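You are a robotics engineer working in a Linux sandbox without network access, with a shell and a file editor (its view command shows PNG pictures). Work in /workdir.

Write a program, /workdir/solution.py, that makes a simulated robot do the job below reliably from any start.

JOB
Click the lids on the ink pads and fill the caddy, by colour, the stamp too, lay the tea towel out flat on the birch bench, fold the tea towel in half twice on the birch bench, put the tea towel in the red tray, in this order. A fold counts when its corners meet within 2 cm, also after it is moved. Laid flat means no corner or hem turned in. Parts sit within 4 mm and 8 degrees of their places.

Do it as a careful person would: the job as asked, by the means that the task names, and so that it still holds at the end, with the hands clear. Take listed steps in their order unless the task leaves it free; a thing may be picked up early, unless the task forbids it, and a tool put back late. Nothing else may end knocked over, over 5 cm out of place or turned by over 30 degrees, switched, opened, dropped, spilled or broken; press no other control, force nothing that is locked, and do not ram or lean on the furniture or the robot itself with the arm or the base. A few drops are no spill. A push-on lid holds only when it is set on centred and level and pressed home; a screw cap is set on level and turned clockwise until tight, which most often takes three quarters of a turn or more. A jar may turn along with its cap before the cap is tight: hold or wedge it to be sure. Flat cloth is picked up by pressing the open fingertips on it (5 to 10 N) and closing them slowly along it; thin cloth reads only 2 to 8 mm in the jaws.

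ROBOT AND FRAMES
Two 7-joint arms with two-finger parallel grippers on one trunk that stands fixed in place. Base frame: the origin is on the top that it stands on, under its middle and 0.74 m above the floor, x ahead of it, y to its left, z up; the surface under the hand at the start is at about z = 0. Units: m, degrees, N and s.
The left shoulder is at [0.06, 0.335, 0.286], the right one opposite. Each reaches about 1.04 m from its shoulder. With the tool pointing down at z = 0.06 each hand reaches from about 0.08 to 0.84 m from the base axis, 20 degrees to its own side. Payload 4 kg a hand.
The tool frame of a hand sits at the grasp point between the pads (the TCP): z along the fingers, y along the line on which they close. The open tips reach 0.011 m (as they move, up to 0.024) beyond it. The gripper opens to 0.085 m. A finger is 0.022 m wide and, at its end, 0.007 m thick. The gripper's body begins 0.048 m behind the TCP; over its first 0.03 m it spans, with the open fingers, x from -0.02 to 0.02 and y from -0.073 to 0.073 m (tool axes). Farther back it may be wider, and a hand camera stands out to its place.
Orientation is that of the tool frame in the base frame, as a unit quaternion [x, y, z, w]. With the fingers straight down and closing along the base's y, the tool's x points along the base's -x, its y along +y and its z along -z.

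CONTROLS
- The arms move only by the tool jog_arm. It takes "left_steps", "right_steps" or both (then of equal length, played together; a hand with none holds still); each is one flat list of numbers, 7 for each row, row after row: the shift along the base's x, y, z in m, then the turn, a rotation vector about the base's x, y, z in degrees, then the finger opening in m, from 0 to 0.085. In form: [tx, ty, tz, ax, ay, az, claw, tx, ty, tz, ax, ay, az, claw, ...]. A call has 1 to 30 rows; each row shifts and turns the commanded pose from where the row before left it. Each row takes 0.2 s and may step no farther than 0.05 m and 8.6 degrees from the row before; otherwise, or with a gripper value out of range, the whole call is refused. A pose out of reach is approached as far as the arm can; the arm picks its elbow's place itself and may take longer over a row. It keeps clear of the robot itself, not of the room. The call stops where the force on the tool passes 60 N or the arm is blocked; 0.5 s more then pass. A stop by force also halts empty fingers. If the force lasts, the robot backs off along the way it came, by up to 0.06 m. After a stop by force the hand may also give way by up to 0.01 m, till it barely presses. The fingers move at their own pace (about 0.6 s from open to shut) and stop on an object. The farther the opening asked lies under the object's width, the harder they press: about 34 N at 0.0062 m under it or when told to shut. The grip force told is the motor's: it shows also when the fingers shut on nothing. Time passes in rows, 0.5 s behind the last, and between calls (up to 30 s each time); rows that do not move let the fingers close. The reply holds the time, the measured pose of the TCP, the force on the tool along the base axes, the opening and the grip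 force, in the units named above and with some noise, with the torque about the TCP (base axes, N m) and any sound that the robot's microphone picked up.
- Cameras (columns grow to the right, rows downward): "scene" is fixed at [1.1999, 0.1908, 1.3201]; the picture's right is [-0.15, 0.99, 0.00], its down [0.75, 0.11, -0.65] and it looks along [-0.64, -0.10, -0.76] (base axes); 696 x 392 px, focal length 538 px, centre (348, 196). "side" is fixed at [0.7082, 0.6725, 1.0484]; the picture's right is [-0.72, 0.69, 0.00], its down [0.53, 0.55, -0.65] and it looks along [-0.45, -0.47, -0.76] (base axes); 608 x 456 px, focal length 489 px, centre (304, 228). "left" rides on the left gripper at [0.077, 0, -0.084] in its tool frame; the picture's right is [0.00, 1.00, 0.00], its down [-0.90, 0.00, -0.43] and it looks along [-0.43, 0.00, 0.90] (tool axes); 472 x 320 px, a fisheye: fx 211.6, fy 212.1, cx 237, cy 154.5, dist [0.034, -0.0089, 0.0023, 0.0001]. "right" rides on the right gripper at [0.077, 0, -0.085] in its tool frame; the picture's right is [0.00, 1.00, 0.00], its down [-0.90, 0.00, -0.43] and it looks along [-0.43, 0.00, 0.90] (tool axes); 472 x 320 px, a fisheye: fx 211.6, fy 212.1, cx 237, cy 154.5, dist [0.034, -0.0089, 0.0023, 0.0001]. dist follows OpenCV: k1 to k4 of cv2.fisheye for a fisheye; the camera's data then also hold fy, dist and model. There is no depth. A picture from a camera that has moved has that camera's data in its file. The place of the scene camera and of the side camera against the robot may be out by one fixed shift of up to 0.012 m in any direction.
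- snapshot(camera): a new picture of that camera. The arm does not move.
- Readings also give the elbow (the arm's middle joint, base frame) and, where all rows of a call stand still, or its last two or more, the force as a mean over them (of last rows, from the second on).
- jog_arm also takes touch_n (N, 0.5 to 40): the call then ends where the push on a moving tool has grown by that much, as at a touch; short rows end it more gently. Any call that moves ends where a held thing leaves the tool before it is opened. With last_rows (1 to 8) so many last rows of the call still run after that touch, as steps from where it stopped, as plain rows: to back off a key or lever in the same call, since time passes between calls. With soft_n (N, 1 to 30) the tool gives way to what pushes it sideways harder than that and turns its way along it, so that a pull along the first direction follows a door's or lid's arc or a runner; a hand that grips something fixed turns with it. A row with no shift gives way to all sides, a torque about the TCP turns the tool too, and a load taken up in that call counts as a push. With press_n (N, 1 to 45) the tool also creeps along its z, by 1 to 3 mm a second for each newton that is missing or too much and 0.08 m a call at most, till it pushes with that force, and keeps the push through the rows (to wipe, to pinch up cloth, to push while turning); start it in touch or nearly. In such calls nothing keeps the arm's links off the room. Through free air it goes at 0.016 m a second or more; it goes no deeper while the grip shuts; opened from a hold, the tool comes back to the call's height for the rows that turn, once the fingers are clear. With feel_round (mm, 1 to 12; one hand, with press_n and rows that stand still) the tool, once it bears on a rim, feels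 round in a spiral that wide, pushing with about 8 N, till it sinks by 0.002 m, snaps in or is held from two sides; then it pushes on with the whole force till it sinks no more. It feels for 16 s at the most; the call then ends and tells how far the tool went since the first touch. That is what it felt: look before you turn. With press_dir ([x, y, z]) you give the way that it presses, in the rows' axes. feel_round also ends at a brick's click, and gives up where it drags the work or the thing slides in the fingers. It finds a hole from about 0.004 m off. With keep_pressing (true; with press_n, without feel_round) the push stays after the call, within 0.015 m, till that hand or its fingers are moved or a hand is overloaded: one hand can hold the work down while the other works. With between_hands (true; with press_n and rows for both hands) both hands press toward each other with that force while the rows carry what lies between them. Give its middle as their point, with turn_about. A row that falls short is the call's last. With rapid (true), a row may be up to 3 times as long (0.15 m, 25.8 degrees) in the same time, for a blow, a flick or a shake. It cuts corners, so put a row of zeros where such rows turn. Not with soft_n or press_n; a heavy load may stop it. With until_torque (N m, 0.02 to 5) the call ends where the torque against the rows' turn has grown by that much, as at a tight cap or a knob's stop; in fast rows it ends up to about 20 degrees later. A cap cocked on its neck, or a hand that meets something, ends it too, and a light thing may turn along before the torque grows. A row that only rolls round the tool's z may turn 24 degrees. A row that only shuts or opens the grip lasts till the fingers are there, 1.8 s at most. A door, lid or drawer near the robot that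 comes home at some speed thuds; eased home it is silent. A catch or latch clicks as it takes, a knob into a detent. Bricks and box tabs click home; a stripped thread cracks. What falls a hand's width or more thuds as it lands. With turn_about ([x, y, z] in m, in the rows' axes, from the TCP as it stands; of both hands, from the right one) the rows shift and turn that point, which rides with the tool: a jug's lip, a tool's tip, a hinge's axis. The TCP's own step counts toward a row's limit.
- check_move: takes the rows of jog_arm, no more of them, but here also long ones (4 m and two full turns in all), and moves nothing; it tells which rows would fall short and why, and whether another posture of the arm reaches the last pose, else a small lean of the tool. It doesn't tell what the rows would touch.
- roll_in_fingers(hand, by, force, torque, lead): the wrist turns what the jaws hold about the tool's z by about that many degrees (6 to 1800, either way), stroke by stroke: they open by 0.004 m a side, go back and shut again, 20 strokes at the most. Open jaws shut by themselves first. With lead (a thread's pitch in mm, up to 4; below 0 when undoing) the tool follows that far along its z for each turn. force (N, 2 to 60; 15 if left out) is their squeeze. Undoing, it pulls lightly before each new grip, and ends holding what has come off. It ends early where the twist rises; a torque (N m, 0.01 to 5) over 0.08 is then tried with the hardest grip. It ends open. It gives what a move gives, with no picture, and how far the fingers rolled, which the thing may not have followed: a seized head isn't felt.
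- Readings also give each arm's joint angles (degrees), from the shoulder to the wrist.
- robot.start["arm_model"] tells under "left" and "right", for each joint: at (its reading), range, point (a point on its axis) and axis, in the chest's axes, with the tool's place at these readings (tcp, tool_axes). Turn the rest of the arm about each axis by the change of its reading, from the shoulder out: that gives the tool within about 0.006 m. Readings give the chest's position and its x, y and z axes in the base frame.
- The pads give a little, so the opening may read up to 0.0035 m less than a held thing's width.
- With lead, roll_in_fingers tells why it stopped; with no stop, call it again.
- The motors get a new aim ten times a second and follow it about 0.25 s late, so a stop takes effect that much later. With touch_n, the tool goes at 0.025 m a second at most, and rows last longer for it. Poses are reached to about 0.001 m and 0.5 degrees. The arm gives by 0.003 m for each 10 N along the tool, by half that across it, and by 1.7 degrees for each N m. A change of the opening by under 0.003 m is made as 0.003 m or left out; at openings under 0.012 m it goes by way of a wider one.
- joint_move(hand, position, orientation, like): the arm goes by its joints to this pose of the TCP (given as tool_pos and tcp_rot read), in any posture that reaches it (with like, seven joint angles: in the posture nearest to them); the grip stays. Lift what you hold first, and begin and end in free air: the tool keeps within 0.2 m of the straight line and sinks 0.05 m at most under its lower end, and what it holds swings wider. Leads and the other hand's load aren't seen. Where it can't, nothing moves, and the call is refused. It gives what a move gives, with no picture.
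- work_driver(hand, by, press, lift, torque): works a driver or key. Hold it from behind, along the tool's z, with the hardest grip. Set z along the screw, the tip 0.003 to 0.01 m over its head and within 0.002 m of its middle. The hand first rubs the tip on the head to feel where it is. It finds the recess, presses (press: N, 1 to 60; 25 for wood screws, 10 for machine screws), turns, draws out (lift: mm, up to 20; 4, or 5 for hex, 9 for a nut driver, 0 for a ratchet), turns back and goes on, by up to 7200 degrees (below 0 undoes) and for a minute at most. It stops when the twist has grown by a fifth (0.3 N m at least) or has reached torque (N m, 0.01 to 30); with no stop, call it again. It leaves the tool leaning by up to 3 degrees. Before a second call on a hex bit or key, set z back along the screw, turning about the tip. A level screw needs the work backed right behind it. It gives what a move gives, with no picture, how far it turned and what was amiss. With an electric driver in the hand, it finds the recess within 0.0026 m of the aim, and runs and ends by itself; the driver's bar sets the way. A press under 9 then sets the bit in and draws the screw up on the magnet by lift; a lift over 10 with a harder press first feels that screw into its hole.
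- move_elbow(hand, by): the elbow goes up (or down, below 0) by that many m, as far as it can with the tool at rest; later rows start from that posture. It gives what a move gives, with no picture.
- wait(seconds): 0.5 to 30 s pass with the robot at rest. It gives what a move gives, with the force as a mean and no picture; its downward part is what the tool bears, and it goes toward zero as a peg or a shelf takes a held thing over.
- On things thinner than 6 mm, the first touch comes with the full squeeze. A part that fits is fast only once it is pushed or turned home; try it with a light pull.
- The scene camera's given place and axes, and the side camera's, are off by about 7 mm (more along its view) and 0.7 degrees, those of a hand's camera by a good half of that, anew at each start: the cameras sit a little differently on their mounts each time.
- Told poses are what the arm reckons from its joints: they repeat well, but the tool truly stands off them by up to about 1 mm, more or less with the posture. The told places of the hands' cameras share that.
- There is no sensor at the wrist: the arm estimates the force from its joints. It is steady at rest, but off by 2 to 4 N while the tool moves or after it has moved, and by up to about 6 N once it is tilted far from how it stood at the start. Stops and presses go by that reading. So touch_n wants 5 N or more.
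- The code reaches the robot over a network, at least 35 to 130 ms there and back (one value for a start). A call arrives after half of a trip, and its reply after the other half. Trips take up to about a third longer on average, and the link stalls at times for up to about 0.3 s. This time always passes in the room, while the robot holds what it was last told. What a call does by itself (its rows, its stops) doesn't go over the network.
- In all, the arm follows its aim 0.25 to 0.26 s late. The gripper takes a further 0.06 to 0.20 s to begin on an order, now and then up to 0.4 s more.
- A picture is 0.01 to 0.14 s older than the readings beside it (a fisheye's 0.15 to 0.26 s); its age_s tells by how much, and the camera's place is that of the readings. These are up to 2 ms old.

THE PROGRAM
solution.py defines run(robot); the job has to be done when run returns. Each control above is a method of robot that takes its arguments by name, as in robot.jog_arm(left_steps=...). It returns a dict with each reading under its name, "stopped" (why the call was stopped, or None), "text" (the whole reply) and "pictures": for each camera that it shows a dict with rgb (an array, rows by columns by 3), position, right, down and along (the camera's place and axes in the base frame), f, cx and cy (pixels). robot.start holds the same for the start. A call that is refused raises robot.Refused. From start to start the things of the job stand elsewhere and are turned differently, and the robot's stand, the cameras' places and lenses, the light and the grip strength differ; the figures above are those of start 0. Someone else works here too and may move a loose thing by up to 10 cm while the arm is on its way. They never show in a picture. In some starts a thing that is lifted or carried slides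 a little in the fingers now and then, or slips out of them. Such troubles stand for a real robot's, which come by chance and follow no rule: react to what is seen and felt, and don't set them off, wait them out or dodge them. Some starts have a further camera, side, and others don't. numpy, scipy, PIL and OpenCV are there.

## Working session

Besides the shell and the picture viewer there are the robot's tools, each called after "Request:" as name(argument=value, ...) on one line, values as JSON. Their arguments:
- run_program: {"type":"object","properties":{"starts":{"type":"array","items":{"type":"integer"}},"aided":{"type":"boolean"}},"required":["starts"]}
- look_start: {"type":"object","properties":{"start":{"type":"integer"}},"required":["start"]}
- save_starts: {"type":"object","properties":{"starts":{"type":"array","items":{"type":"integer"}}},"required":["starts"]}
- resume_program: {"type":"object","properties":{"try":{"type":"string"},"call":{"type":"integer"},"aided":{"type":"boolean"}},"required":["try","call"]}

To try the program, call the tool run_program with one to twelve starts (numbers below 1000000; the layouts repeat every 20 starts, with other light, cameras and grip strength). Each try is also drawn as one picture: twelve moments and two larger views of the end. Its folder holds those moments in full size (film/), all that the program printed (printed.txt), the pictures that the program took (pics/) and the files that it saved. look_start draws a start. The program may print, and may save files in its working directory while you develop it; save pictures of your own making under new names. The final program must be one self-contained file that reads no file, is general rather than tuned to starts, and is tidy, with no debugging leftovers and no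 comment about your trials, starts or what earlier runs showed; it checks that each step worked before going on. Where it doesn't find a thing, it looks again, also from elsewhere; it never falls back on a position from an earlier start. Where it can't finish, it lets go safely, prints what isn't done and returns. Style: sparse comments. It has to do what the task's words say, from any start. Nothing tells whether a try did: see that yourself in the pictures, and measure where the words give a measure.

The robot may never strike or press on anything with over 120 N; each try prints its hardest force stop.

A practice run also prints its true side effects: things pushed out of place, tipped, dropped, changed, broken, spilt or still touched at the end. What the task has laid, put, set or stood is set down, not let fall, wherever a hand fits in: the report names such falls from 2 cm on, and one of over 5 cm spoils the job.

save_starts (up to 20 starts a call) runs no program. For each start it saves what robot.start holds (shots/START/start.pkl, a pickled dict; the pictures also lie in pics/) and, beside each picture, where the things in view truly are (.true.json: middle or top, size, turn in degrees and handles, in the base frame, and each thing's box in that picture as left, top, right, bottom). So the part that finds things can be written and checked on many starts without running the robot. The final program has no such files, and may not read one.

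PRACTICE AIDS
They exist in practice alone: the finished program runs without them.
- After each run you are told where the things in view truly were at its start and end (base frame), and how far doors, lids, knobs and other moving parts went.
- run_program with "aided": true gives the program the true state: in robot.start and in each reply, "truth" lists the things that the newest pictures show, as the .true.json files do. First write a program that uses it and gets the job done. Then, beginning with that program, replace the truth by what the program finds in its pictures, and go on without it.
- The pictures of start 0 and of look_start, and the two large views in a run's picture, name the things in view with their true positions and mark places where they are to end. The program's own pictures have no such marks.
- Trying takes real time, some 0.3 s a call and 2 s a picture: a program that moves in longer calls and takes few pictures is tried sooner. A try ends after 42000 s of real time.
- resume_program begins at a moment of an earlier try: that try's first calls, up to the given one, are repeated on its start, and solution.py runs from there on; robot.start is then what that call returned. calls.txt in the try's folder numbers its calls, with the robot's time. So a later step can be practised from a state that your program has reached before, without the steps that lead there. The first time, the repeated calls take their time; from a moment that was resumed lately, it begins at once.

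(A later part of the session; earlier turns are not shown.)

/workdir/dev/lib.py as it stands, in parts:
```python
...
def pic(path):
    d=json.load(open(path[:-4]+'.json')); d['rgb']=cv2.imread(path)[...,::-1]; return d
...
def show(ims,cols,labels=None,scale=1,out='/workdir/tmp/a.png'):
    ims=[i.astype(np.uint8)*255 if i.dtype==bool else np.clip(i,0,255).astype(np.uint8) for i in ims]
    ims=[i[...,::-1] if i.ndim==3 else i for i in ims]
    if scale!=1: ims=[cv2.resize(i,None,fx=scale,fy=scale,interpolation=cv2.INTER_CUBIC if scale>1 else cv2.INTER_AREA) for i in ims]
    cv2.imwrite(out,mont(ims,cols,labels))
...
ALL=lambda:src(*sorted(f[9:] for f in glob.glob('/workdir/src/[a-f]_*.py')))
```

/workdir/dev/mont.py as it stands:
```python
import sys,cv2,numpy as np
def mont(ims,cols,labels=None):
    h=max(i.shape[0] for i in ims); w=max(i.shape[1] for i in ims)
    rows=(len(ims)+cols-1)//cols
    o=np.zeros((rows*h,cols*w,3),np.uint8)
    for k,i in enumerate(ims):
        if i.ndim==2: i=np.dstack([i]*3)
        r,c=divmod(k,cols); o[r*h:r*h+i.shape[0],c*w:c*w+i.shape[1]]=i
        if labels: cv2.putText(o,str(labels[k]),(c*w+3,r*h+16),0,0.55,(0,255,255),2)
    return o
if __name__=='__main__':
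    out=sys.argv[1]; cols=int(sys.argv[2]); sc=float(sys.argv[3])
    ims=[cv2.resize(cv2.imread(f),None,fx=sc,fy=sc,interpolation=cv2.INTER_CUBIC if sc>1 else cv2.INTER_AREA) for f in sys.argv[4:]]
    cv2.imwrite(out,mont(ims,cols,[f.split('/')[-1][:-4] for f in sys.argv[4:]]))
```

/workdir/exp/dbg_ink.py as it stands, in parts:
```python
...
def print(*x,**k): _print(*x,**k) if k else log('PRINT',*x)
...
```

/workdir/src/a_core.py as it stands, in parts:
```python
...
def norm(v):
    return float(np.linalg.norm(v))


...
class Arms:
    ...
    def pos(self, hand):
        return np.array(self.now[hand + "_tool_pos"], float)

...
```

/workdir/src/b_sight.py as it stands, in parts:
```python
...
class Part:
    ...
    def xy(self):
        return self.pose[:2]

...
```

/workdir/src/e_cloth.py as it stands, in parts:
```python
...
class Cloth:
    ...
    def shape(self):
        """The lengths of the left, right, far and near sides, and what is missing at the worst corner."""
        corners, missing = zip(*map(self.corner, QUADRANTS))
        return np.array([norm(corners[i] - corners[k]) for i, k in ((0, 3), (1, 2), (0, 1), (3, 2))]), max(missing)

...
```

Request:
run_program(starts=[100,101,102,103,104,105,106,107,108,109])

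```text
start 100: the program ran to its end; ended at 855 s after 445 calls; force stops 0; side effects: none; picture: runs/064_start100/film.png
truly, at the start (base frame, m): round ink pad middle [0.352, -0.387, 0.02], turned 90.0 degrees; round ink pad middle [0.413, -0.222, 0.02], turned -4.0 degrees; round ink pad middle [0.511, -0.285, 0.02], turned -11.0 degrees; round ink pad middle [0.349, -0.221, 0.02], turned -155.0 degrees; star stamp middle [0.41, -0.331, 0.031], turned 76.0 degrees; ink pad lid middle [0.472, -0.229, 0.014], turned 96.0 degrees; ink pad lid middle [0.418, -0.428, 0.014], turned -73.0 degrees; ink pad lid middle [0.352, -0.315, 0.014], turned -90.0 degrees; ink pad lid middle [0.523, -0.5, 0.008], turned -140.0 degrees; tea towel middle [0.275, 0.039, 0.023], its own corners [[0.381, 0.094, 0.001], [0.293, 0.033, 0.001], [0.182, 0.112, 0.001], [0.245, 0.072, 0.019]], 17% lying open; birch bench top [0.165, 0.03, 0.0], turned 90.0 degrees; towel tray top [0.301, 0.362, 0.004], turned 81.0 degrees; red tray middle [0.301, 0.362, 0.018], turned 81.0 degrees; ink board middle [0.36, -0.315, 0.003], turned 90.0 degrees; ink caddy middle [0.258, -0.315, 0.013], turned 90.0 degrees
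truly, at the end (base frame, m): round ink pad middle [0.286, -0.348, 0.026], turned 99.0 degrees; round ink pad middle [0.286, -0.282, 0.026], turned 26.0 degrees; round ink pad middle [0.232, -0.381, 0.026], turned 60.0 degrees; round ink pad middle [0.231, -0.249, 0.026], turned -165.0 degrees; star stamp middle [0.231, -0.315, 0.037], turned 76.0 degrees; ink pad lid middle [0.286, -0.348, 0.04], turned 105.0 degrees; ink pad lid middle [0.286, -0.282, 0.04], turned 19.0 degrees; ink pad lid middle [0.232, -0.381, 0.04], turned -30.0 degrees; ink pad lid middle [0.231, -0.249, 0.04], turned -150.0 degrees; tea towel middle [0.3, 0.364, 0.008], its own corners [[0.411, 0.431, 0.019], [0.413, 0.429, 0.009], [0.416, 0.426, 0.006], [0.413, 0.429, 0.005]], 26% lying open; birch bench top [0.165, 0.03, 0.0], turned 90.0 degrees; towel tray top [0.301, 0.362, 0.004], turned 81.0 degrees; red tray middle [0.301, 0.362, 0.018], turned 81.0 degrees; yellow t-shirt middle [0.209, -0.57, 0.032], its own corners (two of the hem, then the upper outer ends) [[0.205, -0.491, 0.001], [0.213, -0.563, 0.001], [0.111, -0.619, 0.001], [0.286, -0.515, 0.001]], the middle of its top edge [0.187, -0.654, 0.005], 20% lying open; ink board middle [0.36, -0.315, 0.003], turned 90.0 degrees; ink caddy middle [0.258, -0.315, 0.013], turned 90.0 degrees
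The caddy is filled and the tea towel lies folded in the tray.

start 101: the program ran to its end; ended at 2966 s after 1364 calls; force stops 0; side effects: none; picture: runs/064_start101/film.png
truly, at the start (base frame, m): round ink pad middle [0.352, -0.387, 0.02], turned 90.0 degrees; round ink pad middle [0.418, -0.243, 0.02], turned 90.0 degrees; round ink pad middle [0.477, -0.273, 0.02], turned -159.0 degrees; round ink pad middle [0.36, -0.199, 0.019], turned -11.0 degrees; star stamp middle [0.418, -0.315, 0.031], turned 90.0 degrees; ink pad lid middle [0.478, -0.195, 0.012], turned -179.0 degrees; ink pad lid middle [0.419, -0.434, 0.012], turned 88.0 degrees; ink pad lid middle [0.352, -0.315, 0.014], turned -90.0 degrees; ink pad lid middle [0.504, -0.419, 0.014], turned -65.0 degrees; tea towel middle [0.295, 0.058, 0.016], its own corners [[0.386, 0.121, 0.001], [0.315, 0.056, 0.001], [0.2, 0.095, 0.002], [0.343, -0.049, 0.001]], 24% lying open; birch bench top [0.165, 0.03, 0.0], turned 90.0 degrees; towel tray top [0.386, 0.328, 0.004], turned 87.0 degrees; red tray middle [0.386, 0.328, 0.018], turned 87.0 degrees; ink board middle [0.36, -0.315, 0.003], turned 90.0 degrees; ink caddy middle [0.258, -0.315, 0.013], turned 90.0 degrees
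truly, at the end (base frame, m): round ink pad middle [0.286, -0.348, 0.026], turned 100.0 degrees; round ink pad middle [0.286, -0.282, 0.026], turned 121.0 degrees; round ink pad middle [0.232, -0.381, 0.026], turned -108.0 degrees; round ink pad middle [0.232, -0.249, 0.026], turned 40.0 degrees; star stamp middle [0.232, -0.316, 0.037], turned 90.0 degrees; ink pad lid middle [0.286, -0.348, 0.04], turned -109.0 degrees; ink pad lid middle [0.286, -0.282, 0.04], turned 177.0 degrees; ink pad lid middle [0.232, -0.381, 0.04], turned -30.0 degrees; ink pad lid middle [0.232, -0.249, 0.04], turned -12.0 degrees; tea towel middle [0.378, 0.008, 0.003], its own corners [[0.172, -0.168, 0.009], [0.226, 0.137, 0.001], [0.565, 0.151, 0.02], [0.594, -0.127, 0.002]], 90% lying open; birch bench top [0.165, 0.03, 0.0], turned 90.0 degrees; towel tray top [0.386, 0.328, 0.004], turned 87.0 degrees; red tray middle [0.386, 0.328, 0.018], turned 87.0 degrees; ink board middle [0.36, -0.315, 0.003], turned 90.0 degrees; ink caddy middle [0.258, -0.315, 0.013], turned 90.0 degrees
Starting on the tea towel again: a long hem of the tea towel is turned in.
Starting on the tea towel again: a long hem of the tea towel is turned in.
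Trying again: the tea towel is not in the fingers.
Starting on the tea towel again: not all layers of the tea towel are in the fingers.
Starting on the tea towel again: a corner of the tea towel is hidden.
Starting on the tea towel again: a long hem of the tea towel is turned in.
Starting on the tea towel again: a long hem of the tea towel is turned in.
Trying again: the tea towel is not in the fingers.
Starting on the tea towel again: two opposite corners of the tea towel were not found.
Trying again: the tea towel is not in the fingers.
Starting on the tea towel again: not all layers of the tea towel are in the fingers.
Not done: the tea towel is not folded in the tray (the tea towel would not stay folded).

start 102: the program ran to its end; ended at 1137 s after 548 calls; force stops 0; side effects: none; picture: runs/064_start102/film.png
truly, at the start (base frame, m): round ink pad middle [0.352, -0.387, 0.02], turned 90.0 degrees; round ink pad middle [0.399, -0.259, 0.02], turned 166.0 degrees; round ink pad middle [0.519, -0.329, 0.02], turned -109.0 degrees; round ink pad middle [0.352, -0.194, 0.018], turned -69.0 degrees; star stamp middle [0.418, -0.315, 0.031], turned 90.0 degrees; ink pad lid middle [0.484, -0.243, 0.014], turned -90.0 degrees; ink pad lid middle [0.418, -0.387, 0.014], turned -90.0 degrees; ink pad lid middle [0.352, -0.315, 0.014], turned -90.0 degrees; ink pad lid middle [0.501, -0.42, 0.014], turned -147.0 degrees; tea towel middle [0.257, -0.016, 0.017], its own corners [[0.37, 0.035, 0.001], [0.279, -0.015, 0.001], [0.189, 0.037, 0.001], [0.214, -0.103, 0.001]], 22% lying open; birch bench top [0.165, 0.03, 0.0], turned 90.0 degrees; towel tray top [0.371, 0.36, 0.004], turned 100.0 degrees; red tray middle [0.371, 0.36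, 0.018], turned 100.0 degrees; ink board middle [0.36, -0.315, 0.003], turned 90.0 degrees; ink caddy middle [0.258, -0.315, 0.013], turned 90.0 degrees
truly, at the end (base frame, m): round ink pad middle [0.286, -0.349, 0.026], turned 100.0 degrees; round ink pad middle [0.286, -0.282, 0.026], turned -148.0 degrees; round ink pad middle [0.231, -0.381, 0.026], turned -59.0 degrees; round ink pad middle [0.232, -0.25, 0.026], turned -19.0 degrees; star stamp middle [0.231, -0.315, 0.037], turned 91.0 degrees; ink pad lid middle [0.286, -0.349, 0.04], turned -80.0 degrees; ink pad lid middle [0.286, -0.282, 0.04], turned -46.0 degrees; ink pad lid middle [0.231, -0.381, 0.04], turned -37.0 degrees; ink pad lid middle [0.232, -0.25, 0.04], turned -99.0 degrees; tea towel middle [0.368, 0.37, 0.008], its own corners [[0.468, 0.455, 0.008], [0.463, 0.46, 0.005], [0.461, 0.459, 0.01], [0.462, 0.458, 0.008]], 26% lying open; birch bench top [0.165, 0.03, 0.0], turned 90.0 degrees; towel tray top [0.371, 0.36, 0.004], turned 100.0 degrees; red tray middle [0.371, 0.36, 0.018], turned 100.0 degrees; yellow t-shirt middle [0.209, -0.57, 0.032], its own corners (two of the hem, then the upper outer ends) [[0.205, -0.491, 0.001], [0.213, -0.563, 0.001], [0.111, -0.619, 0.001], [0.286, -0.515, 0.001]], the middle of its top edge [0.187, -0.654, 0.005], 20% lying open; ink board middle [0.36, -0.315, 0.003], turned 90.0 degrees; ink caddy middle [0.259, -0.315, 0.013], turned 90.0 degrees
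Trying again: the fingers did not get round the blue lid.
The caddy is filled and the tea towel lies folded in the tray.

start 103: the program ran to its end; ended at 1780 s after 978 calls; force stops 0; side effects: none; picture: runs/064_start103/film.png
truly, at the start (base frame, m): round ink pad middle [0.361, -0.41, 0.02], turned 54.0 degrees; round ink pad middle [0.418, -0.243, 0.02], turned 90.0 degrees; round ink pad middle [0.484, -0.315, 0.02], turned 90.0 degrees; round ink pad middle [0.352, -0.243, 0.02], turned 90.0 degrees; star stamp middle [0.418, -0.315, 0.031], turned 90.0 degrees; ink pad lid middle [0.484, -0.243, 0.014], turned -90.0 degrees; ink pad lid middle [0.43, -0.414, 0.014], turned -100.0 degrees; ink pad lid middle [0.352, -0.315, 0.014], turned -90.0 degrees; ink pad lid middle [0.535, -0.378, 0.012], turned 59.0 degrees; tea towel middle [0.304, 0.066, 0.019], its own corners [[0.422, 0.098, 0.001], [0.322, 0.076, 0.003], [0.207, 0.156, 0.001], [0.288, -0.022, 0.026]], 18% lying open; birch bench top [0.165, 0.03, 0.0], turned 90.0 degrees; towel tray top [0.342, 0.373, 0.004], turned 104.0 degrees; red tray middle [0.342, 0.373, 0.018], turned 104.0 degrees; ink board middle [0.36, -0.315, 0.003], turned 90.0 degrees; ink caddy middle [0.258, -0.315, 0.013], turned 90.0 degrees
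truly, at the end (base frame, m): round ink pad middle [0.286, -0.348, 0.026], turned 64.0 degrees; round ink pad middle [0.286, -0.282, 0.026], turned 120.0 degrees; round ink pad middle [0.231, -0.382, 0.026], turned 160.0 degrees; round ink pad middle [0.232, -0.248, 0.026], turned 80.0 degrees; star stamp middle [0.231, -0.315, 0.037], turned 90.0 degrees; ink pad lid middle [0.286, -0.348, 0.04], turned -82.0 degrees; ink pad lid middle [0.286, -0.282, 0.04], turned -70.0 degrees; ink pad lid middle [0.231, -0.382, 0.04], turned -31.0 degrees; ink pad lid middle [0.232, -0.248, 0.04], turned 46.0 degrees; tea towel middle [0.339, 0.366, 0.012], its own corners [[0.42, 0.472, 0.007], [0.431, 0.468, 0.006], [0.431, 0.464, 0.005], [0.399, 0.393, 0.005]], 26% lying open; birch bench top [0.165, 0.03, 0.0], turned 90.0 degrees; towel tray top [0.342, 0.373, 0.004], turned 104.0 degrees; red tray middle [0.342, 0.373, 0.018], turned 104.0 degrees; yellow t-shirt middle [0.209, -0.57, 0.032], its own corners (two of the hem, then the upper outer ends) [[0.205, -0.491, 0.001], [0.213, -0.563, 0.001], [0.111, -0.619, 0.001], [0.286, -0.515, 0.001]], the middle of its top edge [0.187, -0.654, 0.005], 20% lying open; ink board middle [0.36, -0.315, 0.003], turned 90.0 degrees; ink caddy middle [0.259, -0.315, 0.013], turned 90.0 degrees
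Starting on the tea towel again: the red tray is not in sight.
Trying again: the tea towel is not in sight.
Trying again: the tea towel is not in sight.
Trying again: the tea towel is not in sight.
Trying again: the tea towel is not in sight.
Trying again: the tea towel is not in sight.
Trying again: the tea towel is not in sight.
Trying again: the tea towel is not in sight.
Trying again: the tea towel is not in sight.
Trying again: the tea towel is not in sight.
Starting on the tea towel again: two opposite corners of the tea towel were not found.
Trying again: the tea towel is not in sight.
Trying again: the tea towel is not in sight.
Trying again: the tea towel is not in sight.
Trying again: the tea towel is not in sight.
Trying again: the tea towel is not in sight.
Trying again: the tea towel is not in sight.
Trying again: the tea towel is not in sight.
Trying again: the tea towel is not in sight.
Trying again: the tea towel is not in sight.
Starting on the tea towel again: two opposite corners of the tea towel were not found.
Trying again: the tea towel is not in sight.
Trying again: the tea towel is not in sight.
Trying again: the tea towel is not in sight.
Trying again: the tea towel is not in sight.
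Trying again: the tea towel is not in sight.
Trying again: the tea towel is not in sight.
Trying again: the tea towel is not in sight.
Trying again: the tea towel is not in sight.
Trying again: the tea towel is not in sight.
Starting on the tea towel again: two opposite corners of the tea towel were not found.
Trying again: the tea towel is not in sight.
Trying again: the tea towel is not in sight.
Trying again: the tea towel is not in sight.
Trying again: the tea towel is not in sight.
Trying again: the tea towel is not in sight.
Trying again: the tea towel is not in sight.
The caddy is filled and the tea towel lies folded in the tray.

start 104: the program ran to its end; ended at 856 s after 448 calls; force stops 0; side effects: none; picture: runs/064_start104/film.png
truly, at the start (base frame, m): round ink pad middle [0.352, -0.437, 0.02], turned 90.0 degrees; round ink pad middle [0.418, -0.293, 0.02], turned 90.0 degrees; round ink pad middle [0.506, -0.357, 0.02], turned 63.0 degrees; round ink pad middle [0.352, -0.293, 0.02], turned 90.0 degrees; star stamp middle [0.418, -0.365, 0.031], turned 90.0 degrees; ink pad lid middle [0.47, -0.268, 0.014], turned 2.0 degrees; ink pad lid middle [0.418, -0.437, 0.014], turned -90.0 degrees; ink pad lid middle [0.352, -0.365, 0.014], turned -90.0 degrees; ink pad lid middle [0.474, -0.474, 0.014], turned 11.0 degrees; tea towel middle [0.389, 0.022, 0.02], its own corners [[0.504, 0.072, 0.001], [0.406, 0.023, 0.001], [0.284, 0.092, 0.001], [0.412, -0.066, 0.001]], 20% lying open; birch bench top [0.165, -0.02, 0.0], turned 90.0 degrees; towel tray top [0.37, 0.279, 0.004], turned 85.0 degrees; ink board middle [0.36, -0.365, 0.003], turned 90.0 degrees; ink caddy middle [0.258, -0.365, 0.013], turned 90.0 degrees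; red tray middle [0.37, 0.279, 0.018], turned 85.0 degrees
truly, at the end (base frame, m): round ink pad middle [0.283, -0.398, 0.026], turned 86.0 degrees; round ink pad middle [0.286, -0.332, 0.026], turned 110.0 degrees; round ink pad middle [0.226, -0.428, 0.026], turned 124.0 degrees; round ink pad middle [0.233, -0.296, 0.026], turned 72.0 degrees; star stamp middle [0.23, -0.361, 0.037], turned 90.0 degrees; ink pad lid middle [0.283, -0.398, 0.04], turned -22.0 degrees; ink pad lid middle [0.286, -0.332, 0.04], turned -70.0 degrees; ink pad lid middle [0.226, -0.428, 0.04], turned -39.0 degrees; ink pad lid middle [0.233, -0.296, 0.04], turned 63.0 degrees; tea towel middle [0.377, 0.292, 0.008], its own corners [[0.484, 0.366, 0.009], [0.481, 0.37, 0.009], [0.479, 0.371, 0.012], [0.482, 0.369, 0.011]], 27% lying open; birch bench top [0.165, -0.02, 0.0], turned 90.0 degrees; towel tray top [0.37, 0.279, 0.004], turned 85.0 degrees; red tray middle [0.37, 0.279, 0.018], turned 85.0 degrees; yellow t-shirt middle [0.209, -0.62, 0.032], its own corners (two of the hem, then the upper outer ends) [[0.205, -0.541, 0.001], [0.213, -0.613, 0.001], [0.111, -0.669, 0.001], [0.286, -0.565, 0.001]], the middle of its top edge [0.187, -0.704, 0.005], 20% lying open; ink board middle [0.36, -0.365, 0.003], turned 90.0 degrees; ink caddy middle [0.257, -0.363, 0.013], turned 87.0 degrees
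Trying again: the blue capped did not go into its well.
The caddy is filled and the tea towel lies folded in the tray.

start 105: the program ran to its end; ended at 1869 s after 864 calls; force stops 0; side effects: none; picture: runs/064_start105/film.png
truly, at the start (base frame, m): round ink pad middle [0.353, -0.397, 0.02], turned -10.0 degrees; round ink pad middle [0.406, -0.208, 0.02], turned -21.0 degrees; round ink pad middle [0.514, -0.316, 0.02], turned 16.0 degrees; round ink pad middle [0.352, -0.243, 0.02], turned 90.0 degrees; star stamp middle [0.418, -0.315, 0.031], turned 90.0 degrees; ink pad lid middle [0.486, -0.201, 0.013], turned -2.0 degrees; ink pad lid middle [0.42, -0.405, 0.014], turned 95.0 degrees; ink pad lid middle [0.352, -0.315, 0.014], turned -90.0 degrees; ink pad lid middle [0.504, -0.378, 0.014], turned -47.0 degrees; tea towel middle [0.323, 0.068, 0.019], its own corners [[0.445, 0.093, 0.001], [0.35, 0.058, 0.002], [0.253, 0.14, 0.001], [0.273, 0.005, 0.024]], 21% lying open; birch bench top [0.165, 0.03, 0.0], turned 90.0 degrees; towel tray top [0.329, 0.324, 0.004], turned 85.0 degrees; red tray middle [0.329, 0.324, 0.018], turned 85.0 degrees; ink board middle [0.36, -0.315, 0.003], turned 90.0 degrees; ink caddy middle [0.258, -0.315, 0.013], turned 90.0 degrees
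truly, at the end (base frame, m): round ink pad middle [0.286, -0.348, 0.026], turned -1.0 degrees; round ink pad middle [0.285, -0.283, 0.026], turned 76.0 degrees; round ink pad middle [0.231, -0.382, 0.026], turned 66.0 degrees; round ink pad middle [0.231, -0.248, 0.026], turned 69.0 degrees; star stamp middle [0.232, -0.315, 0.037], turned 90.0 degrees; ink pad lid middle [0.286, -0.348, 0.04], turned 60.0 degrees; ink pad lid middle [0.285, -0.283, 0.04], turned 114.0 degrees; ink pad lid middle [0.231, -0.382, 0.04], turned -70.0 degrees; ink pad lid middle [0.231, -0.248, 0.04], turned -37.0 degrees; tea towel middle [0.33, 0.338, 0.008], its own corners [[0.445, 0.399, 0.008], [0.442, 0.404, 0.005], [0.44, 0.407, 0.01], [0.442, 0.405, 0.009]], 26% lying open; birch bench top [0.165, 0.03, 0.0], turned 90.0 degrees; towel tray top [0.329, 0.324, 0.004], turned 85.0 degrees; red tray middle [0.329, 0.324, 0.018], turned 85.0 degrees; yellow t-shirt middle [0.209, -0.57, 0.032], its own corners (two of the hem, then the upper outer ends) [[0.205, -0.491, 0.001], [0.213, -0.563, 0.001], [0.111, -0.619, 0.001], [0.286, -0.515, 0.001]], the middle of its top edge [0.187, -0.654, 0.005], 20% lying open; ink board middle [0.36, -0.315, 0.003], turned 90.0 degrees; ink caddy middle [0.258, -0.315, 0.013], turned 90.0 degrees
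Trying again: the fingers did not get round the blue lid.
Starting on the tea towel again: a hand did not get to its place.
Starting on the tea towel again: the layers of the tea towel have shifted.
The caddy is filled and the tea towel lies folded in the tray.

start 106: the program ran to its end; ended at 617 s after 341 calls; force stops 0; side effects: none; picture: runs/064_start106/film.png
truly, at the start (base frame, m): round ink pad middle [0.355, -0.403, 0.02], turned 30.0 degrees; round ink pad middle [0.418, -0.243, 0.02], turned 90.0 degrees; round ink pad middle [0.484, -0.315, 0.02], turned 90.0 degrees; round ink pad middle [0.352, -0.243, 0.02], turned 90.0 degrees; star stamp middle [0.418, -0.315, 0.031], turned 90.0 degrees; ink pad lid middle [0.492, -0.217, 0.014], turned -25.0 degrees; ink pad lid middle [0.443, -0.365, 0.014], turned -2.0 degrees; ink pad lid middle [0.352, -0.315, 0.014], turned -90.0 degrees; ink pad lid middle [0.496, -0.39, 0.014], turned -11.0 degrees; tea towel middle [0.269, 0.031, 0.022], its own corners [[0.386, 0.082, 0.001], [0.308, 0.024, 0.001], [0.192, 0.101, 0.001], [0.295, -0.058, 0.001]], 21% lying open; birch bench top [0.165, 0.03, 0.0], turned 90.0 degrees; towel tray top [0.298, 0.336, 0.004], turned 108.0 degrees; red tray middle [0.298, 0.336, 0.018], turned 108.0 degrees; ink board middle [0.36, -0.315, 0.003], turned 90.0 degrees; ink caddy middle [0.258, -0.315, 0.013], turned 90.0 degrees
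truly, at the end (base frame, m): round ink pad middle [0.286, -0.348, 0.026], turned 40.0 degrees; round ink pad middle [0.287, -0.282, 0.026], turned 119.0 degrees; round ink pad middle [0.232, -0.381, 0.026], turned 161.0 degrees; round ink pad middle [0.232, -0.248, 0.026], turned 70.0 degrees; star stamp middle [0.232, -0.314, 0.037], turned 90.0 degrees; ink pad lid middle [0.286, -0.348, 0.04], turned -15.0 degrees; ink pad lid middle [0.287, -0.282, 0.04], turned 37.0 degrees; ink pad lid middle [0.232, -0.381, 0.04], turned -30.0 degrees; ink pad lid middle [0.232, -0.248, 0.04], turned -21.0 degrees; tea towel middle [0.299, 0.344, 0.007], its own corners [[0.386, 0.443, 0.005], [0.387, 0.442, 0.006], [0.391, 0.44, 0.008], [0.378, 0.441, 0.011]], 26% lying open; birch bench top [0.165, 0.03, 0.0], turned 90.0 degrees; towel tray top [0.298, 0.336, 0.004], turned 108.0 degrees; red tray middle [0.298, 0.336, 0.018], turned 108.0 degrees; yellow t-shirt middle [0.209, -0.57, 0.032], its own corners (two of the hem, then the upper outer ends) [[0.205, -0.491, 0.001], [0.213, -0.563, 0.001], [0.111, -0.619, 0.001], [0.286, -0.515, 0.001]], the middle of its top edge [0.187, -0.654, 0.005], 20% lying open; ink board middle [0.36, -0.315, 0.003], turned 90.0 degrees; ink caddy middle [0.258, -0.315, 0.013], turned 90.0 degrees
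The caddy is filled and the tea towel lies folded in the tray.

start 107: the program ran to its end; ended at 1113 s after 583 calls; force stops 0; side effects: none; picture: runs/064_start107/film.png
truly, at the start (base frame, m): round ink pad middle [0.352, -0.387, 0.02], turned 90.0 degrees; round ink pad middle [0.409, -0.227, 0.02], turned 104.0 degrees; round ink pad middle [0.504, -0.31, 0.02], turned -57.0 degrees; round ink pad middle [0.352, -0.243, 0.02], turned 90.0 degrees; star stamp middle [0.418, -0.315, 0.031], turned 90.0 degrees; ink pad lid middle [0.503, -0.251, 0.014], turned -81.0 degrees; ink pad lid middle [0.404, -0.417, 0.014], turned 93.0 degrees; ink pad lid middle [0.353, -0.332, 0.014], turned -111.0 degrees; ink pad lid middle [0.477, -0.433, 0.012], turned 82.0 degrees; tea towel middle [0.311, 0.089, 0.021], its own corners [[0.429, 0.139, 0.001], [0.354, 0.088, 0.001], [0.241, 0.156, 0.001], [0.249, 0.117, 0.033]], 18% lying open; birch bench top [0.165, 0.03, 0.0], turned 90.0 degrees; towel tray top [0.368, 0.417, 0.004], turned 77.0 degrees; ink board middle [0.36, -0.315, 0.003], turned 90.0 degrees; ink caddy middle [0.258, -0.315, 0.013], turned 90.0 degrees; red tray middle [0.368, 0.417, 0.018], turned 77.0 degrees
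truly, at the end (base frame, m): round ink pad middle [0.286, -0.349, 0.026], turned 100.0 degrees; round ink pad middle [0.286, -0.282, 0.026], turned 134.0 degrees; round ink pad middle [0.232, -0.382, 0.026], turned 14.0 degrees; round ink pad middle [0.231, -0.249, 0.026], turned 81.0 degrees; star stamp middle [0.232, -0.316, 0.037], turned 90.0 degrees; ink pad lid middle [0.286, -0.349, 0.04], turned -51.0 degrees; ink pad lid middle [0.286, -0.282, 0.04], turned 173.0 degrees; ink pad lid middle [0.232, -0.382, 0.04], turned -140.0 degrees; ink pad lid middle [0.231, -0.249, 0.04], turned 143.0 degrees; tea towel middle [0.367, 0.423, 0.008], its own corners [[0.483, 0.481, 0.005], [0.485, 0.479, 0.006], [0.487, 0.48, 0.011], [0.482, 0.475, 0.012]], 26% lying open; birch bench top [0.165, 0.03, 0.0], turned 90.0 degrees; towel tray top [0.368, 0.417, 0.004], turned 77.0 degrees; red tray middle [0.368, 0.417, 0.018], turned 77.0 degrees; yellow t-shirt middle [0.209, -0.57, 0.032], its own corners (two of the hem, then the upper outer ends) [[0.205, -0.491, 0.001], [0.213, -0.563, 0.001], [0.111, -0.619, 0.001], [0.286, -0.515, 0.001]], the middle of its top edge [0.187, -0.654, 0.005], 20% lying open; ink board middle [0.36, -0.315, 0.003], turned 90.0 degrees; ink caddy middle [0.258, -0.315, 0.013], turned 90.0 degrees
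Starting on the tea towel again: the corners of the tea towel do not meet.
The caddy is filled and the tea towel lies folded in the tray.

start 108: the program ran to its end; ended at 889 s after 447 calls; force stops 0; side effects: none; picture: runs/064_start108/film.png
truly, at the start (base frame, m): round ink pad middle [0.352, -0.387, 0.02], turned 90.0 degrees; round ink pad middle [0.418, -0.243, 0.02], turned 90.0 degrees; round ink pad middle [0.484, -0.315, 0.02], turned 90.0 degrees; round ink pad middle [0.352, -0.243, 0.02], turned 90.0 degrees; star stamp middle [0.418, -0.315, 0.031], turned 90.0 degrees; ink pad lid middle [0.521, -0.213, 0.012], turned -126.0 degrees; ink pad lid middle [0.418, -0.387, 0.014], turned -90.0 degrees; ink pad lid middle [0.352, -0.315, 0.014], turned -90.0 degrees; ink pad lid middle [0.484, -0.387, 0.014], turned -90.0 degrees; tea towel middle [0.256, 0.039, 0.021], its own corners [[0.373, 0.061, 0.001], [0.275, 0.024, 0.001], [0.2, 0.102, 0.001], [0.19, -0.017, 0.001]], 18% lying open; birch bench top [0.165, 0.03, 0.0], turned 90.0 degrees; towel tray top [0.378, 0.36, 0.004], turned 102.0 degrees; ink board middle [0.36, -0.315, 0.003], turned 90.0 degrees; red tray middle [0.378, 0.36, 0.018], turned 102.0 degrees; ink caddy middle [0.258, -0.315, 0.013], turned 90.0 degrees
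truly, at the end (base frame, m): round ink pad middle [0.286, -0.349, 0.026], turned 100.0 degrees; round ink pad middle [0.286, -0.282, 0.026], turned 120.0 degrees; round ink pad middle [0.231, -0.382, 0.026], turned 160.0 degrees; round ink pad middle [0.231, -0.249, 0.026], turned 70.0 degrees; star stamp middle [0.231, -0.316, 0.037], turned 91.0 degrees; ink pad lid middle [0.286, -0.349, 0.04], turned -145.0 degrees; ink pad lid middle [0.286, -0.282, 0.04], turned -61.0 degrees; ink pad lid middle [0.231, -0.382, 0.04], turned -30.0 degrees; ink pad lid middle [0.231, -0.249, 0.04], turned -100.0 degrees; tea towel middle [0.379, 0.37, 0.008], its own corners [[0.477, 0.455, 0.013], [0.47, 0.457, 0.02], [0.474, 0.463, 0.005], [0.477, 0.459, 0.006]], 26% lying open; birch bench top [0.165, 0.03, 0.0], turned 90.0 degrees; towel tray top [0.378, 0.36, 0.004], turned 102.0 degrees; red tray middle [0.378, 0.36, 0.018], turned 102.0 degrees; yellow t-shirt middle [0.209, -0.57, 0.032], its own corners (two of the hem, then the upper outer ends) [[0.205, -0.491, 0.001], [0.213, -0.563, 0.001], [0.111, -0.619, 0.001], [0.286, -0.515, 0.001]], the middle of its top edge [0.187, -0.654, 0.005], 20% lying open; ink board middle [0.36, -0.315, 0.003], turned 90.0 degrees; ink caddy middle [0.258, -0.315, 0.013], turned 90.0 degrees
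The caddy is filled and the tea towel lies folded in the tray.

start 109: the program ran to its end; ended at 981 s after 517 calls; force stops 0; side effects: none; picture: runs/064_start109/film.png
truly, at the start (base frame, m): round ink pad middle [0.351, -0.434, 0.018], turned -99.0 degrees; round ink pad middle [0.409, -0.207, 0.02], turned 125.0 degrees; round ink pad middle [0.497, -0.33, 0.02], turned -44.0 degrees; round ink pad middle [0.352, -0.243, 0.02], turned 90.0 degrees; star stamp middle [0.437, -0.316, 0.031], turned 12.0 degrees; ink pad lid middle [0.484, -0.243, 0.014], turned -90.0 degrees; ink pad lid middle [0.418, -0.387, 0.014], turned -90.0 degrees; ink pad lid middle [0.352, -0.315, 0.014], turned -90.0 degrees; ink pad lid middle [0.514, -0.432, 0.012], turned 158.0 degrees; tea towel middle [0.293, 0.083, 0.021], its own corners [[0.392, 0.14, 0.001], [0.311, 0.081, 0.001], [0.208, 0.134, 0.001], [0.307, 0.036, 0.001]], 18% lying open; birch bench top [0.165, 0.03, 0.0], turned 90.0 degrees; towel tray top [0.378, 0.4, 0.004], turned 94.0 degrees; ink board middle [0.36, -0.315, 0.003], turned 90.0 degrees; red tray middle [0.378, 0.4, 0.018], turned 94.0 degrees; ink caddy middle [0.258, -0.315, 0.013], turned 90.0 degrees
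truly, at the end (base frame, m): round ink pad middle [0.286, -0.348, 0.026], turned -27.0 degrees; round ink pad middle [0.287, -0.282, 0.026], turned -145.0 degrees; round ink pad middle [0.232, -0.381, 0.026], turned 26.0 degrees; round ink pad middle [0.232, -0.248, 0.026], turned 80.0 degrees; star stamp middle [0.232, -0.314, 0.037], turned 12.0 degrees; ink pad lid middle [0.286, -0.348, 0.04], turned -81.0 degrees; ink pad lid middle [0.287, -0.282, 0.04], turned -60.0 degrees; ink pad lid middle [0.232, -0.381, 0.04], turned -31.0 degrees; ink pad lid middle [0.232, -0.248, 0.04], turned -141.0 degrees; tea towel middle [0.382, 0.408, 0.008], its own corners [[0.49, 0.48, 0.007], [0.487, 0.478, 0.005], [0.485, 0.491, 0.017], [0.488, 0.484, 0.007]], 26% lying open; birch bench top [0.165, 0.03, 0.0], turned 90.0 degrees; towel tray top [0.378, 0.4, 0.004], turned 94.0 degrees; red tray middle [0.378, 0.4, 0.018], turned 94.0 degrees; yellow t-shirt middle [0.209, -0.57, 0.032], its own corners (two of the hem, then the upper outer ends) [[0.205, -0.491, 0.001], [0.213, -0.563, 0.001], [0.111, -0.619, 0.001], [0.286, -0.515, 0.001]], the middle of its top edge [0.187, -0.654, 0.005], 20% lying open; ink board middle [0.36, -0.315, 0.003], turned 90.0 degrees; ink caddy middle [0.258, -0.315, 0.013], turned 90.0 degrees
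Starting on the tea towel again: a long hem of the tea towel is turned in.
The caddy is filled and the tea towel lies folded in the tray.
```

```bash
cd /workdir; ls runs/064_start103 runs/064_start103/film | head -30; ls runs/064_start103/pics | wc -l; ls runs/064_start103/pics | sed -n '1,6p;200,206p'; ls runs/064_start103/pics | tail -4; cat runs/064_start103/pics/$(ls runs/064_start103/pics | grep json | tail -1) | head -c 900; echo; grep -c snapshot runs/064_start103/calls.txt; cat dev/lib.py; du -sh runs/064*
```

```text
runs/064_start103:
calls.txt
film
film.png
pics
printed.txt
solution.py

runs/064_start103/film:
00_0s.png
01_50s.png
02_111s.png
03_161s.png
04_257s.png
05_398s.png
06_621s.png
07_818s.png
08_1010s.png
09_1182s.png
10_1455s.png
11_1780s.png
576
000_left.json
000_left.png
000_right.json
000_right.png
000_scene.json
000_scene.png
413_right.png
419_left.json
419_left.png
420_right.json
420_right.png
422_left.json
422_left.png
988_left.json
988_left.png
989_right.json
989_right.png
{"position": [0.4519, -0.1252, 0.23], "right": [1.0, -0.0006, -0.0004], "down": [-0.0005, -0.9717, 0.2362], "along": [-0.0005, -0.2362, -0.9717], "f": 211.6, "cx": 237.0, "cy": 154.5, "fy": 212.1, "dist": [0.034, -0.0089, 0.0023, 0.0001], "model": "fisheye", "age_s": 0.179}
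284
import sys,json,glob,pickle,cv2,numpy as np
sys.path.insert(0,'/workdir/dev')
from mont import mont
np.set_printoptions(precision=4,suppress=True,linewidth=200)
def src(*fs):
    g={}
    exec(compile(''.join(open('/workdir/'+f).read() for f in fs),'src','exec'),g); return g
def pic(path):
    d=json.load(open(path[:-4]+'.json')); d['rgb']=cv2.imread(path)[...,::-1]; return d
def true(path): return json.load(open(path[:-4]+'.true.json'))['things']
def show(ims,cols,labels=None,scale=1,out='/workdir/tmp/a.png'):
    ims=[i.astype(np.uint8)*255 if i.dtype==bool else np.clip(i,0,255).astype(np.uint8) for i in ims]
    ims=[i[...,::-1] if i.ndim==3 else i for i in ims]
    if scale!=1: ims=[cv2.resize(i,None,fx=scale,fy=scale,interpolation=cv2.INTER_CUBIC if scale>1 else cv2.INTER_AREA) for i in ims]
    cv2.imwrite(out,mont(ims,cols,labels))
def load(G,f,mount=None):
    d=pickle.load(open(f,'rb')); h=d['hand']; v=G['View'](d['pictures'][h],d['mount'] if mount is None else mount); v.hide_robot(h,d); v.d=d; v.hand=h; v.name=f.split('/')[-1][:-4]+h[0]; return v
def views(G,run): return [load(G,f) for f in sorted(glob.glob(f'/workdir/runs/{run}/v*.pkl'))]
def edge(im,m,c):
    im=np.ascontiguousarray(np.clip(im,0,255).astype(np.uint8)); cv2.drawContours(im,cv2.findContours(m.astype(np.uint8),cv2.RETR_LIST,1)[0],-1,c); return im
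def bench_of(G,run):
    import re
    S=eval(re.search(r'^STATE (.*)',open(f'/workdir/runs/{run}/log.txt').read(),re.M)[1]); b=G['Bench'].__new__(G['Bench'])
    b.wood={h:np.array(m) for h,m in S['wood'].items()}; b.edge=S['edge']
    for k in('board','caddy','tray'): setattr(b,k,G['Box'](np.array(S[k])))
    return b
ALL=lambda:src(*sorted(f[9:] for f in glob.glob('/workdir/src/[a-f]_*.py')))
27M	runs/064_start100
50M	runs/064_start101
33M	runs/064_start102
64M	runs/064_start103
27M	runs/064_start104
45M	runs/064_start105
22M	runs/064_start106
33M	runs/064_start107
26M	runs/064_start108
27M	runs/064_start109
```

View /workdir/runs/064_start103/film.png

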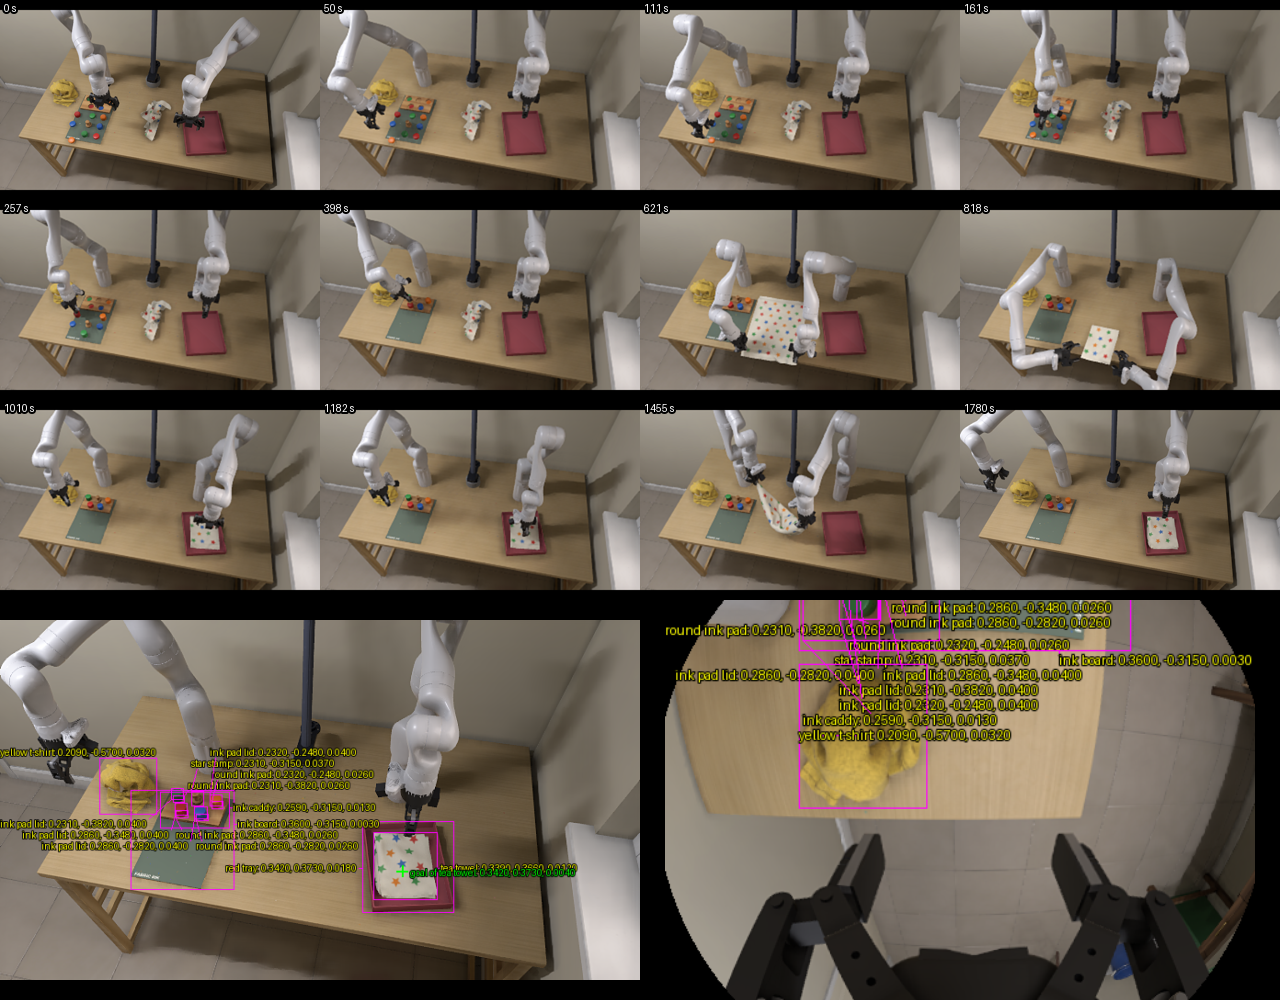

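```bash
cd /workdir && cat > dev/up.py <<'E'
# up.py RUN_startK lo hi [cols] [raw]: top views from the pictures of an unaided try
import sys; sys.path.insert(0,'dev')
from lib import *
G=ALL(); d='runs/'+sys.argv[1]; lo,hi=int(sys.argv[2]),int(sys.argv[3]); cols=int(sys.argv[4]) if len(sys.argv)>4 else 6; mode=sys.argv[5] if len(sys.argv)>5 else ''
fs=sorted((int(f.split('/')[-1].split('_')[0]),f) for f in glob.glob(d+'/pics/*.png'))
groups=[]
for n,f in fs:
    if not lo<=n<=hi: continue
    v=G['View'](pic(f)); v.n=n; v.h=f.split('_')[-1][0]
    if groups and mode!='raw' and abs(groups[-1][-1].pos[2]-v.pos[2])<0.004 and n-groups[-1][-1].n<5 and (v.h!=groups[-1][-1].h): groups[-1].append(v)
    else: groups.append([v])
ims=[];lab=[]
for g in groups:
    if mode=='both' and len(g)<2: continue
    if mode=='close' and len(g)<4: continue
    if mode=='raw': ims.append(g[0].rgb)
    else:
        c=(0.33,0.0 if g[0].pos[1]<0.25 else 0.36)
        P=[G['Plan'](v,c,(0.28,0.26),0.003,0.52/(1500/cols)) for v in g]
        k=np.argmin([np.linalg.norm(p.xy-v.pos[:2],axis=-1)+~p.clear+0.5*((np.dstack([p.xy,0*p.xy[...,0]])-v.pos)@v.axes[1]/np.linalg.norm(np.dstack([p.xy,0*p.xy[...,0]])-v.pos,axis=-1)>0.17)*(np.abs((p.xy-v.pos[:2])@v.axes[0,:2])<0.07) for p,v in zip(P,g)],0)
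        ims.append(np.choose(k[...,None],[p.rgb for p in P]))
    lab.append('%d%s'%(g[-1].n,g[0].h if len(g)==1 else ''))
show(ims,cols,lab,scale=min(1,1500/cols/ims[0].shape[1])); print(len(ims))
E
python3 dev/up.py 064_start103 800 990 5
```

```text
38
```

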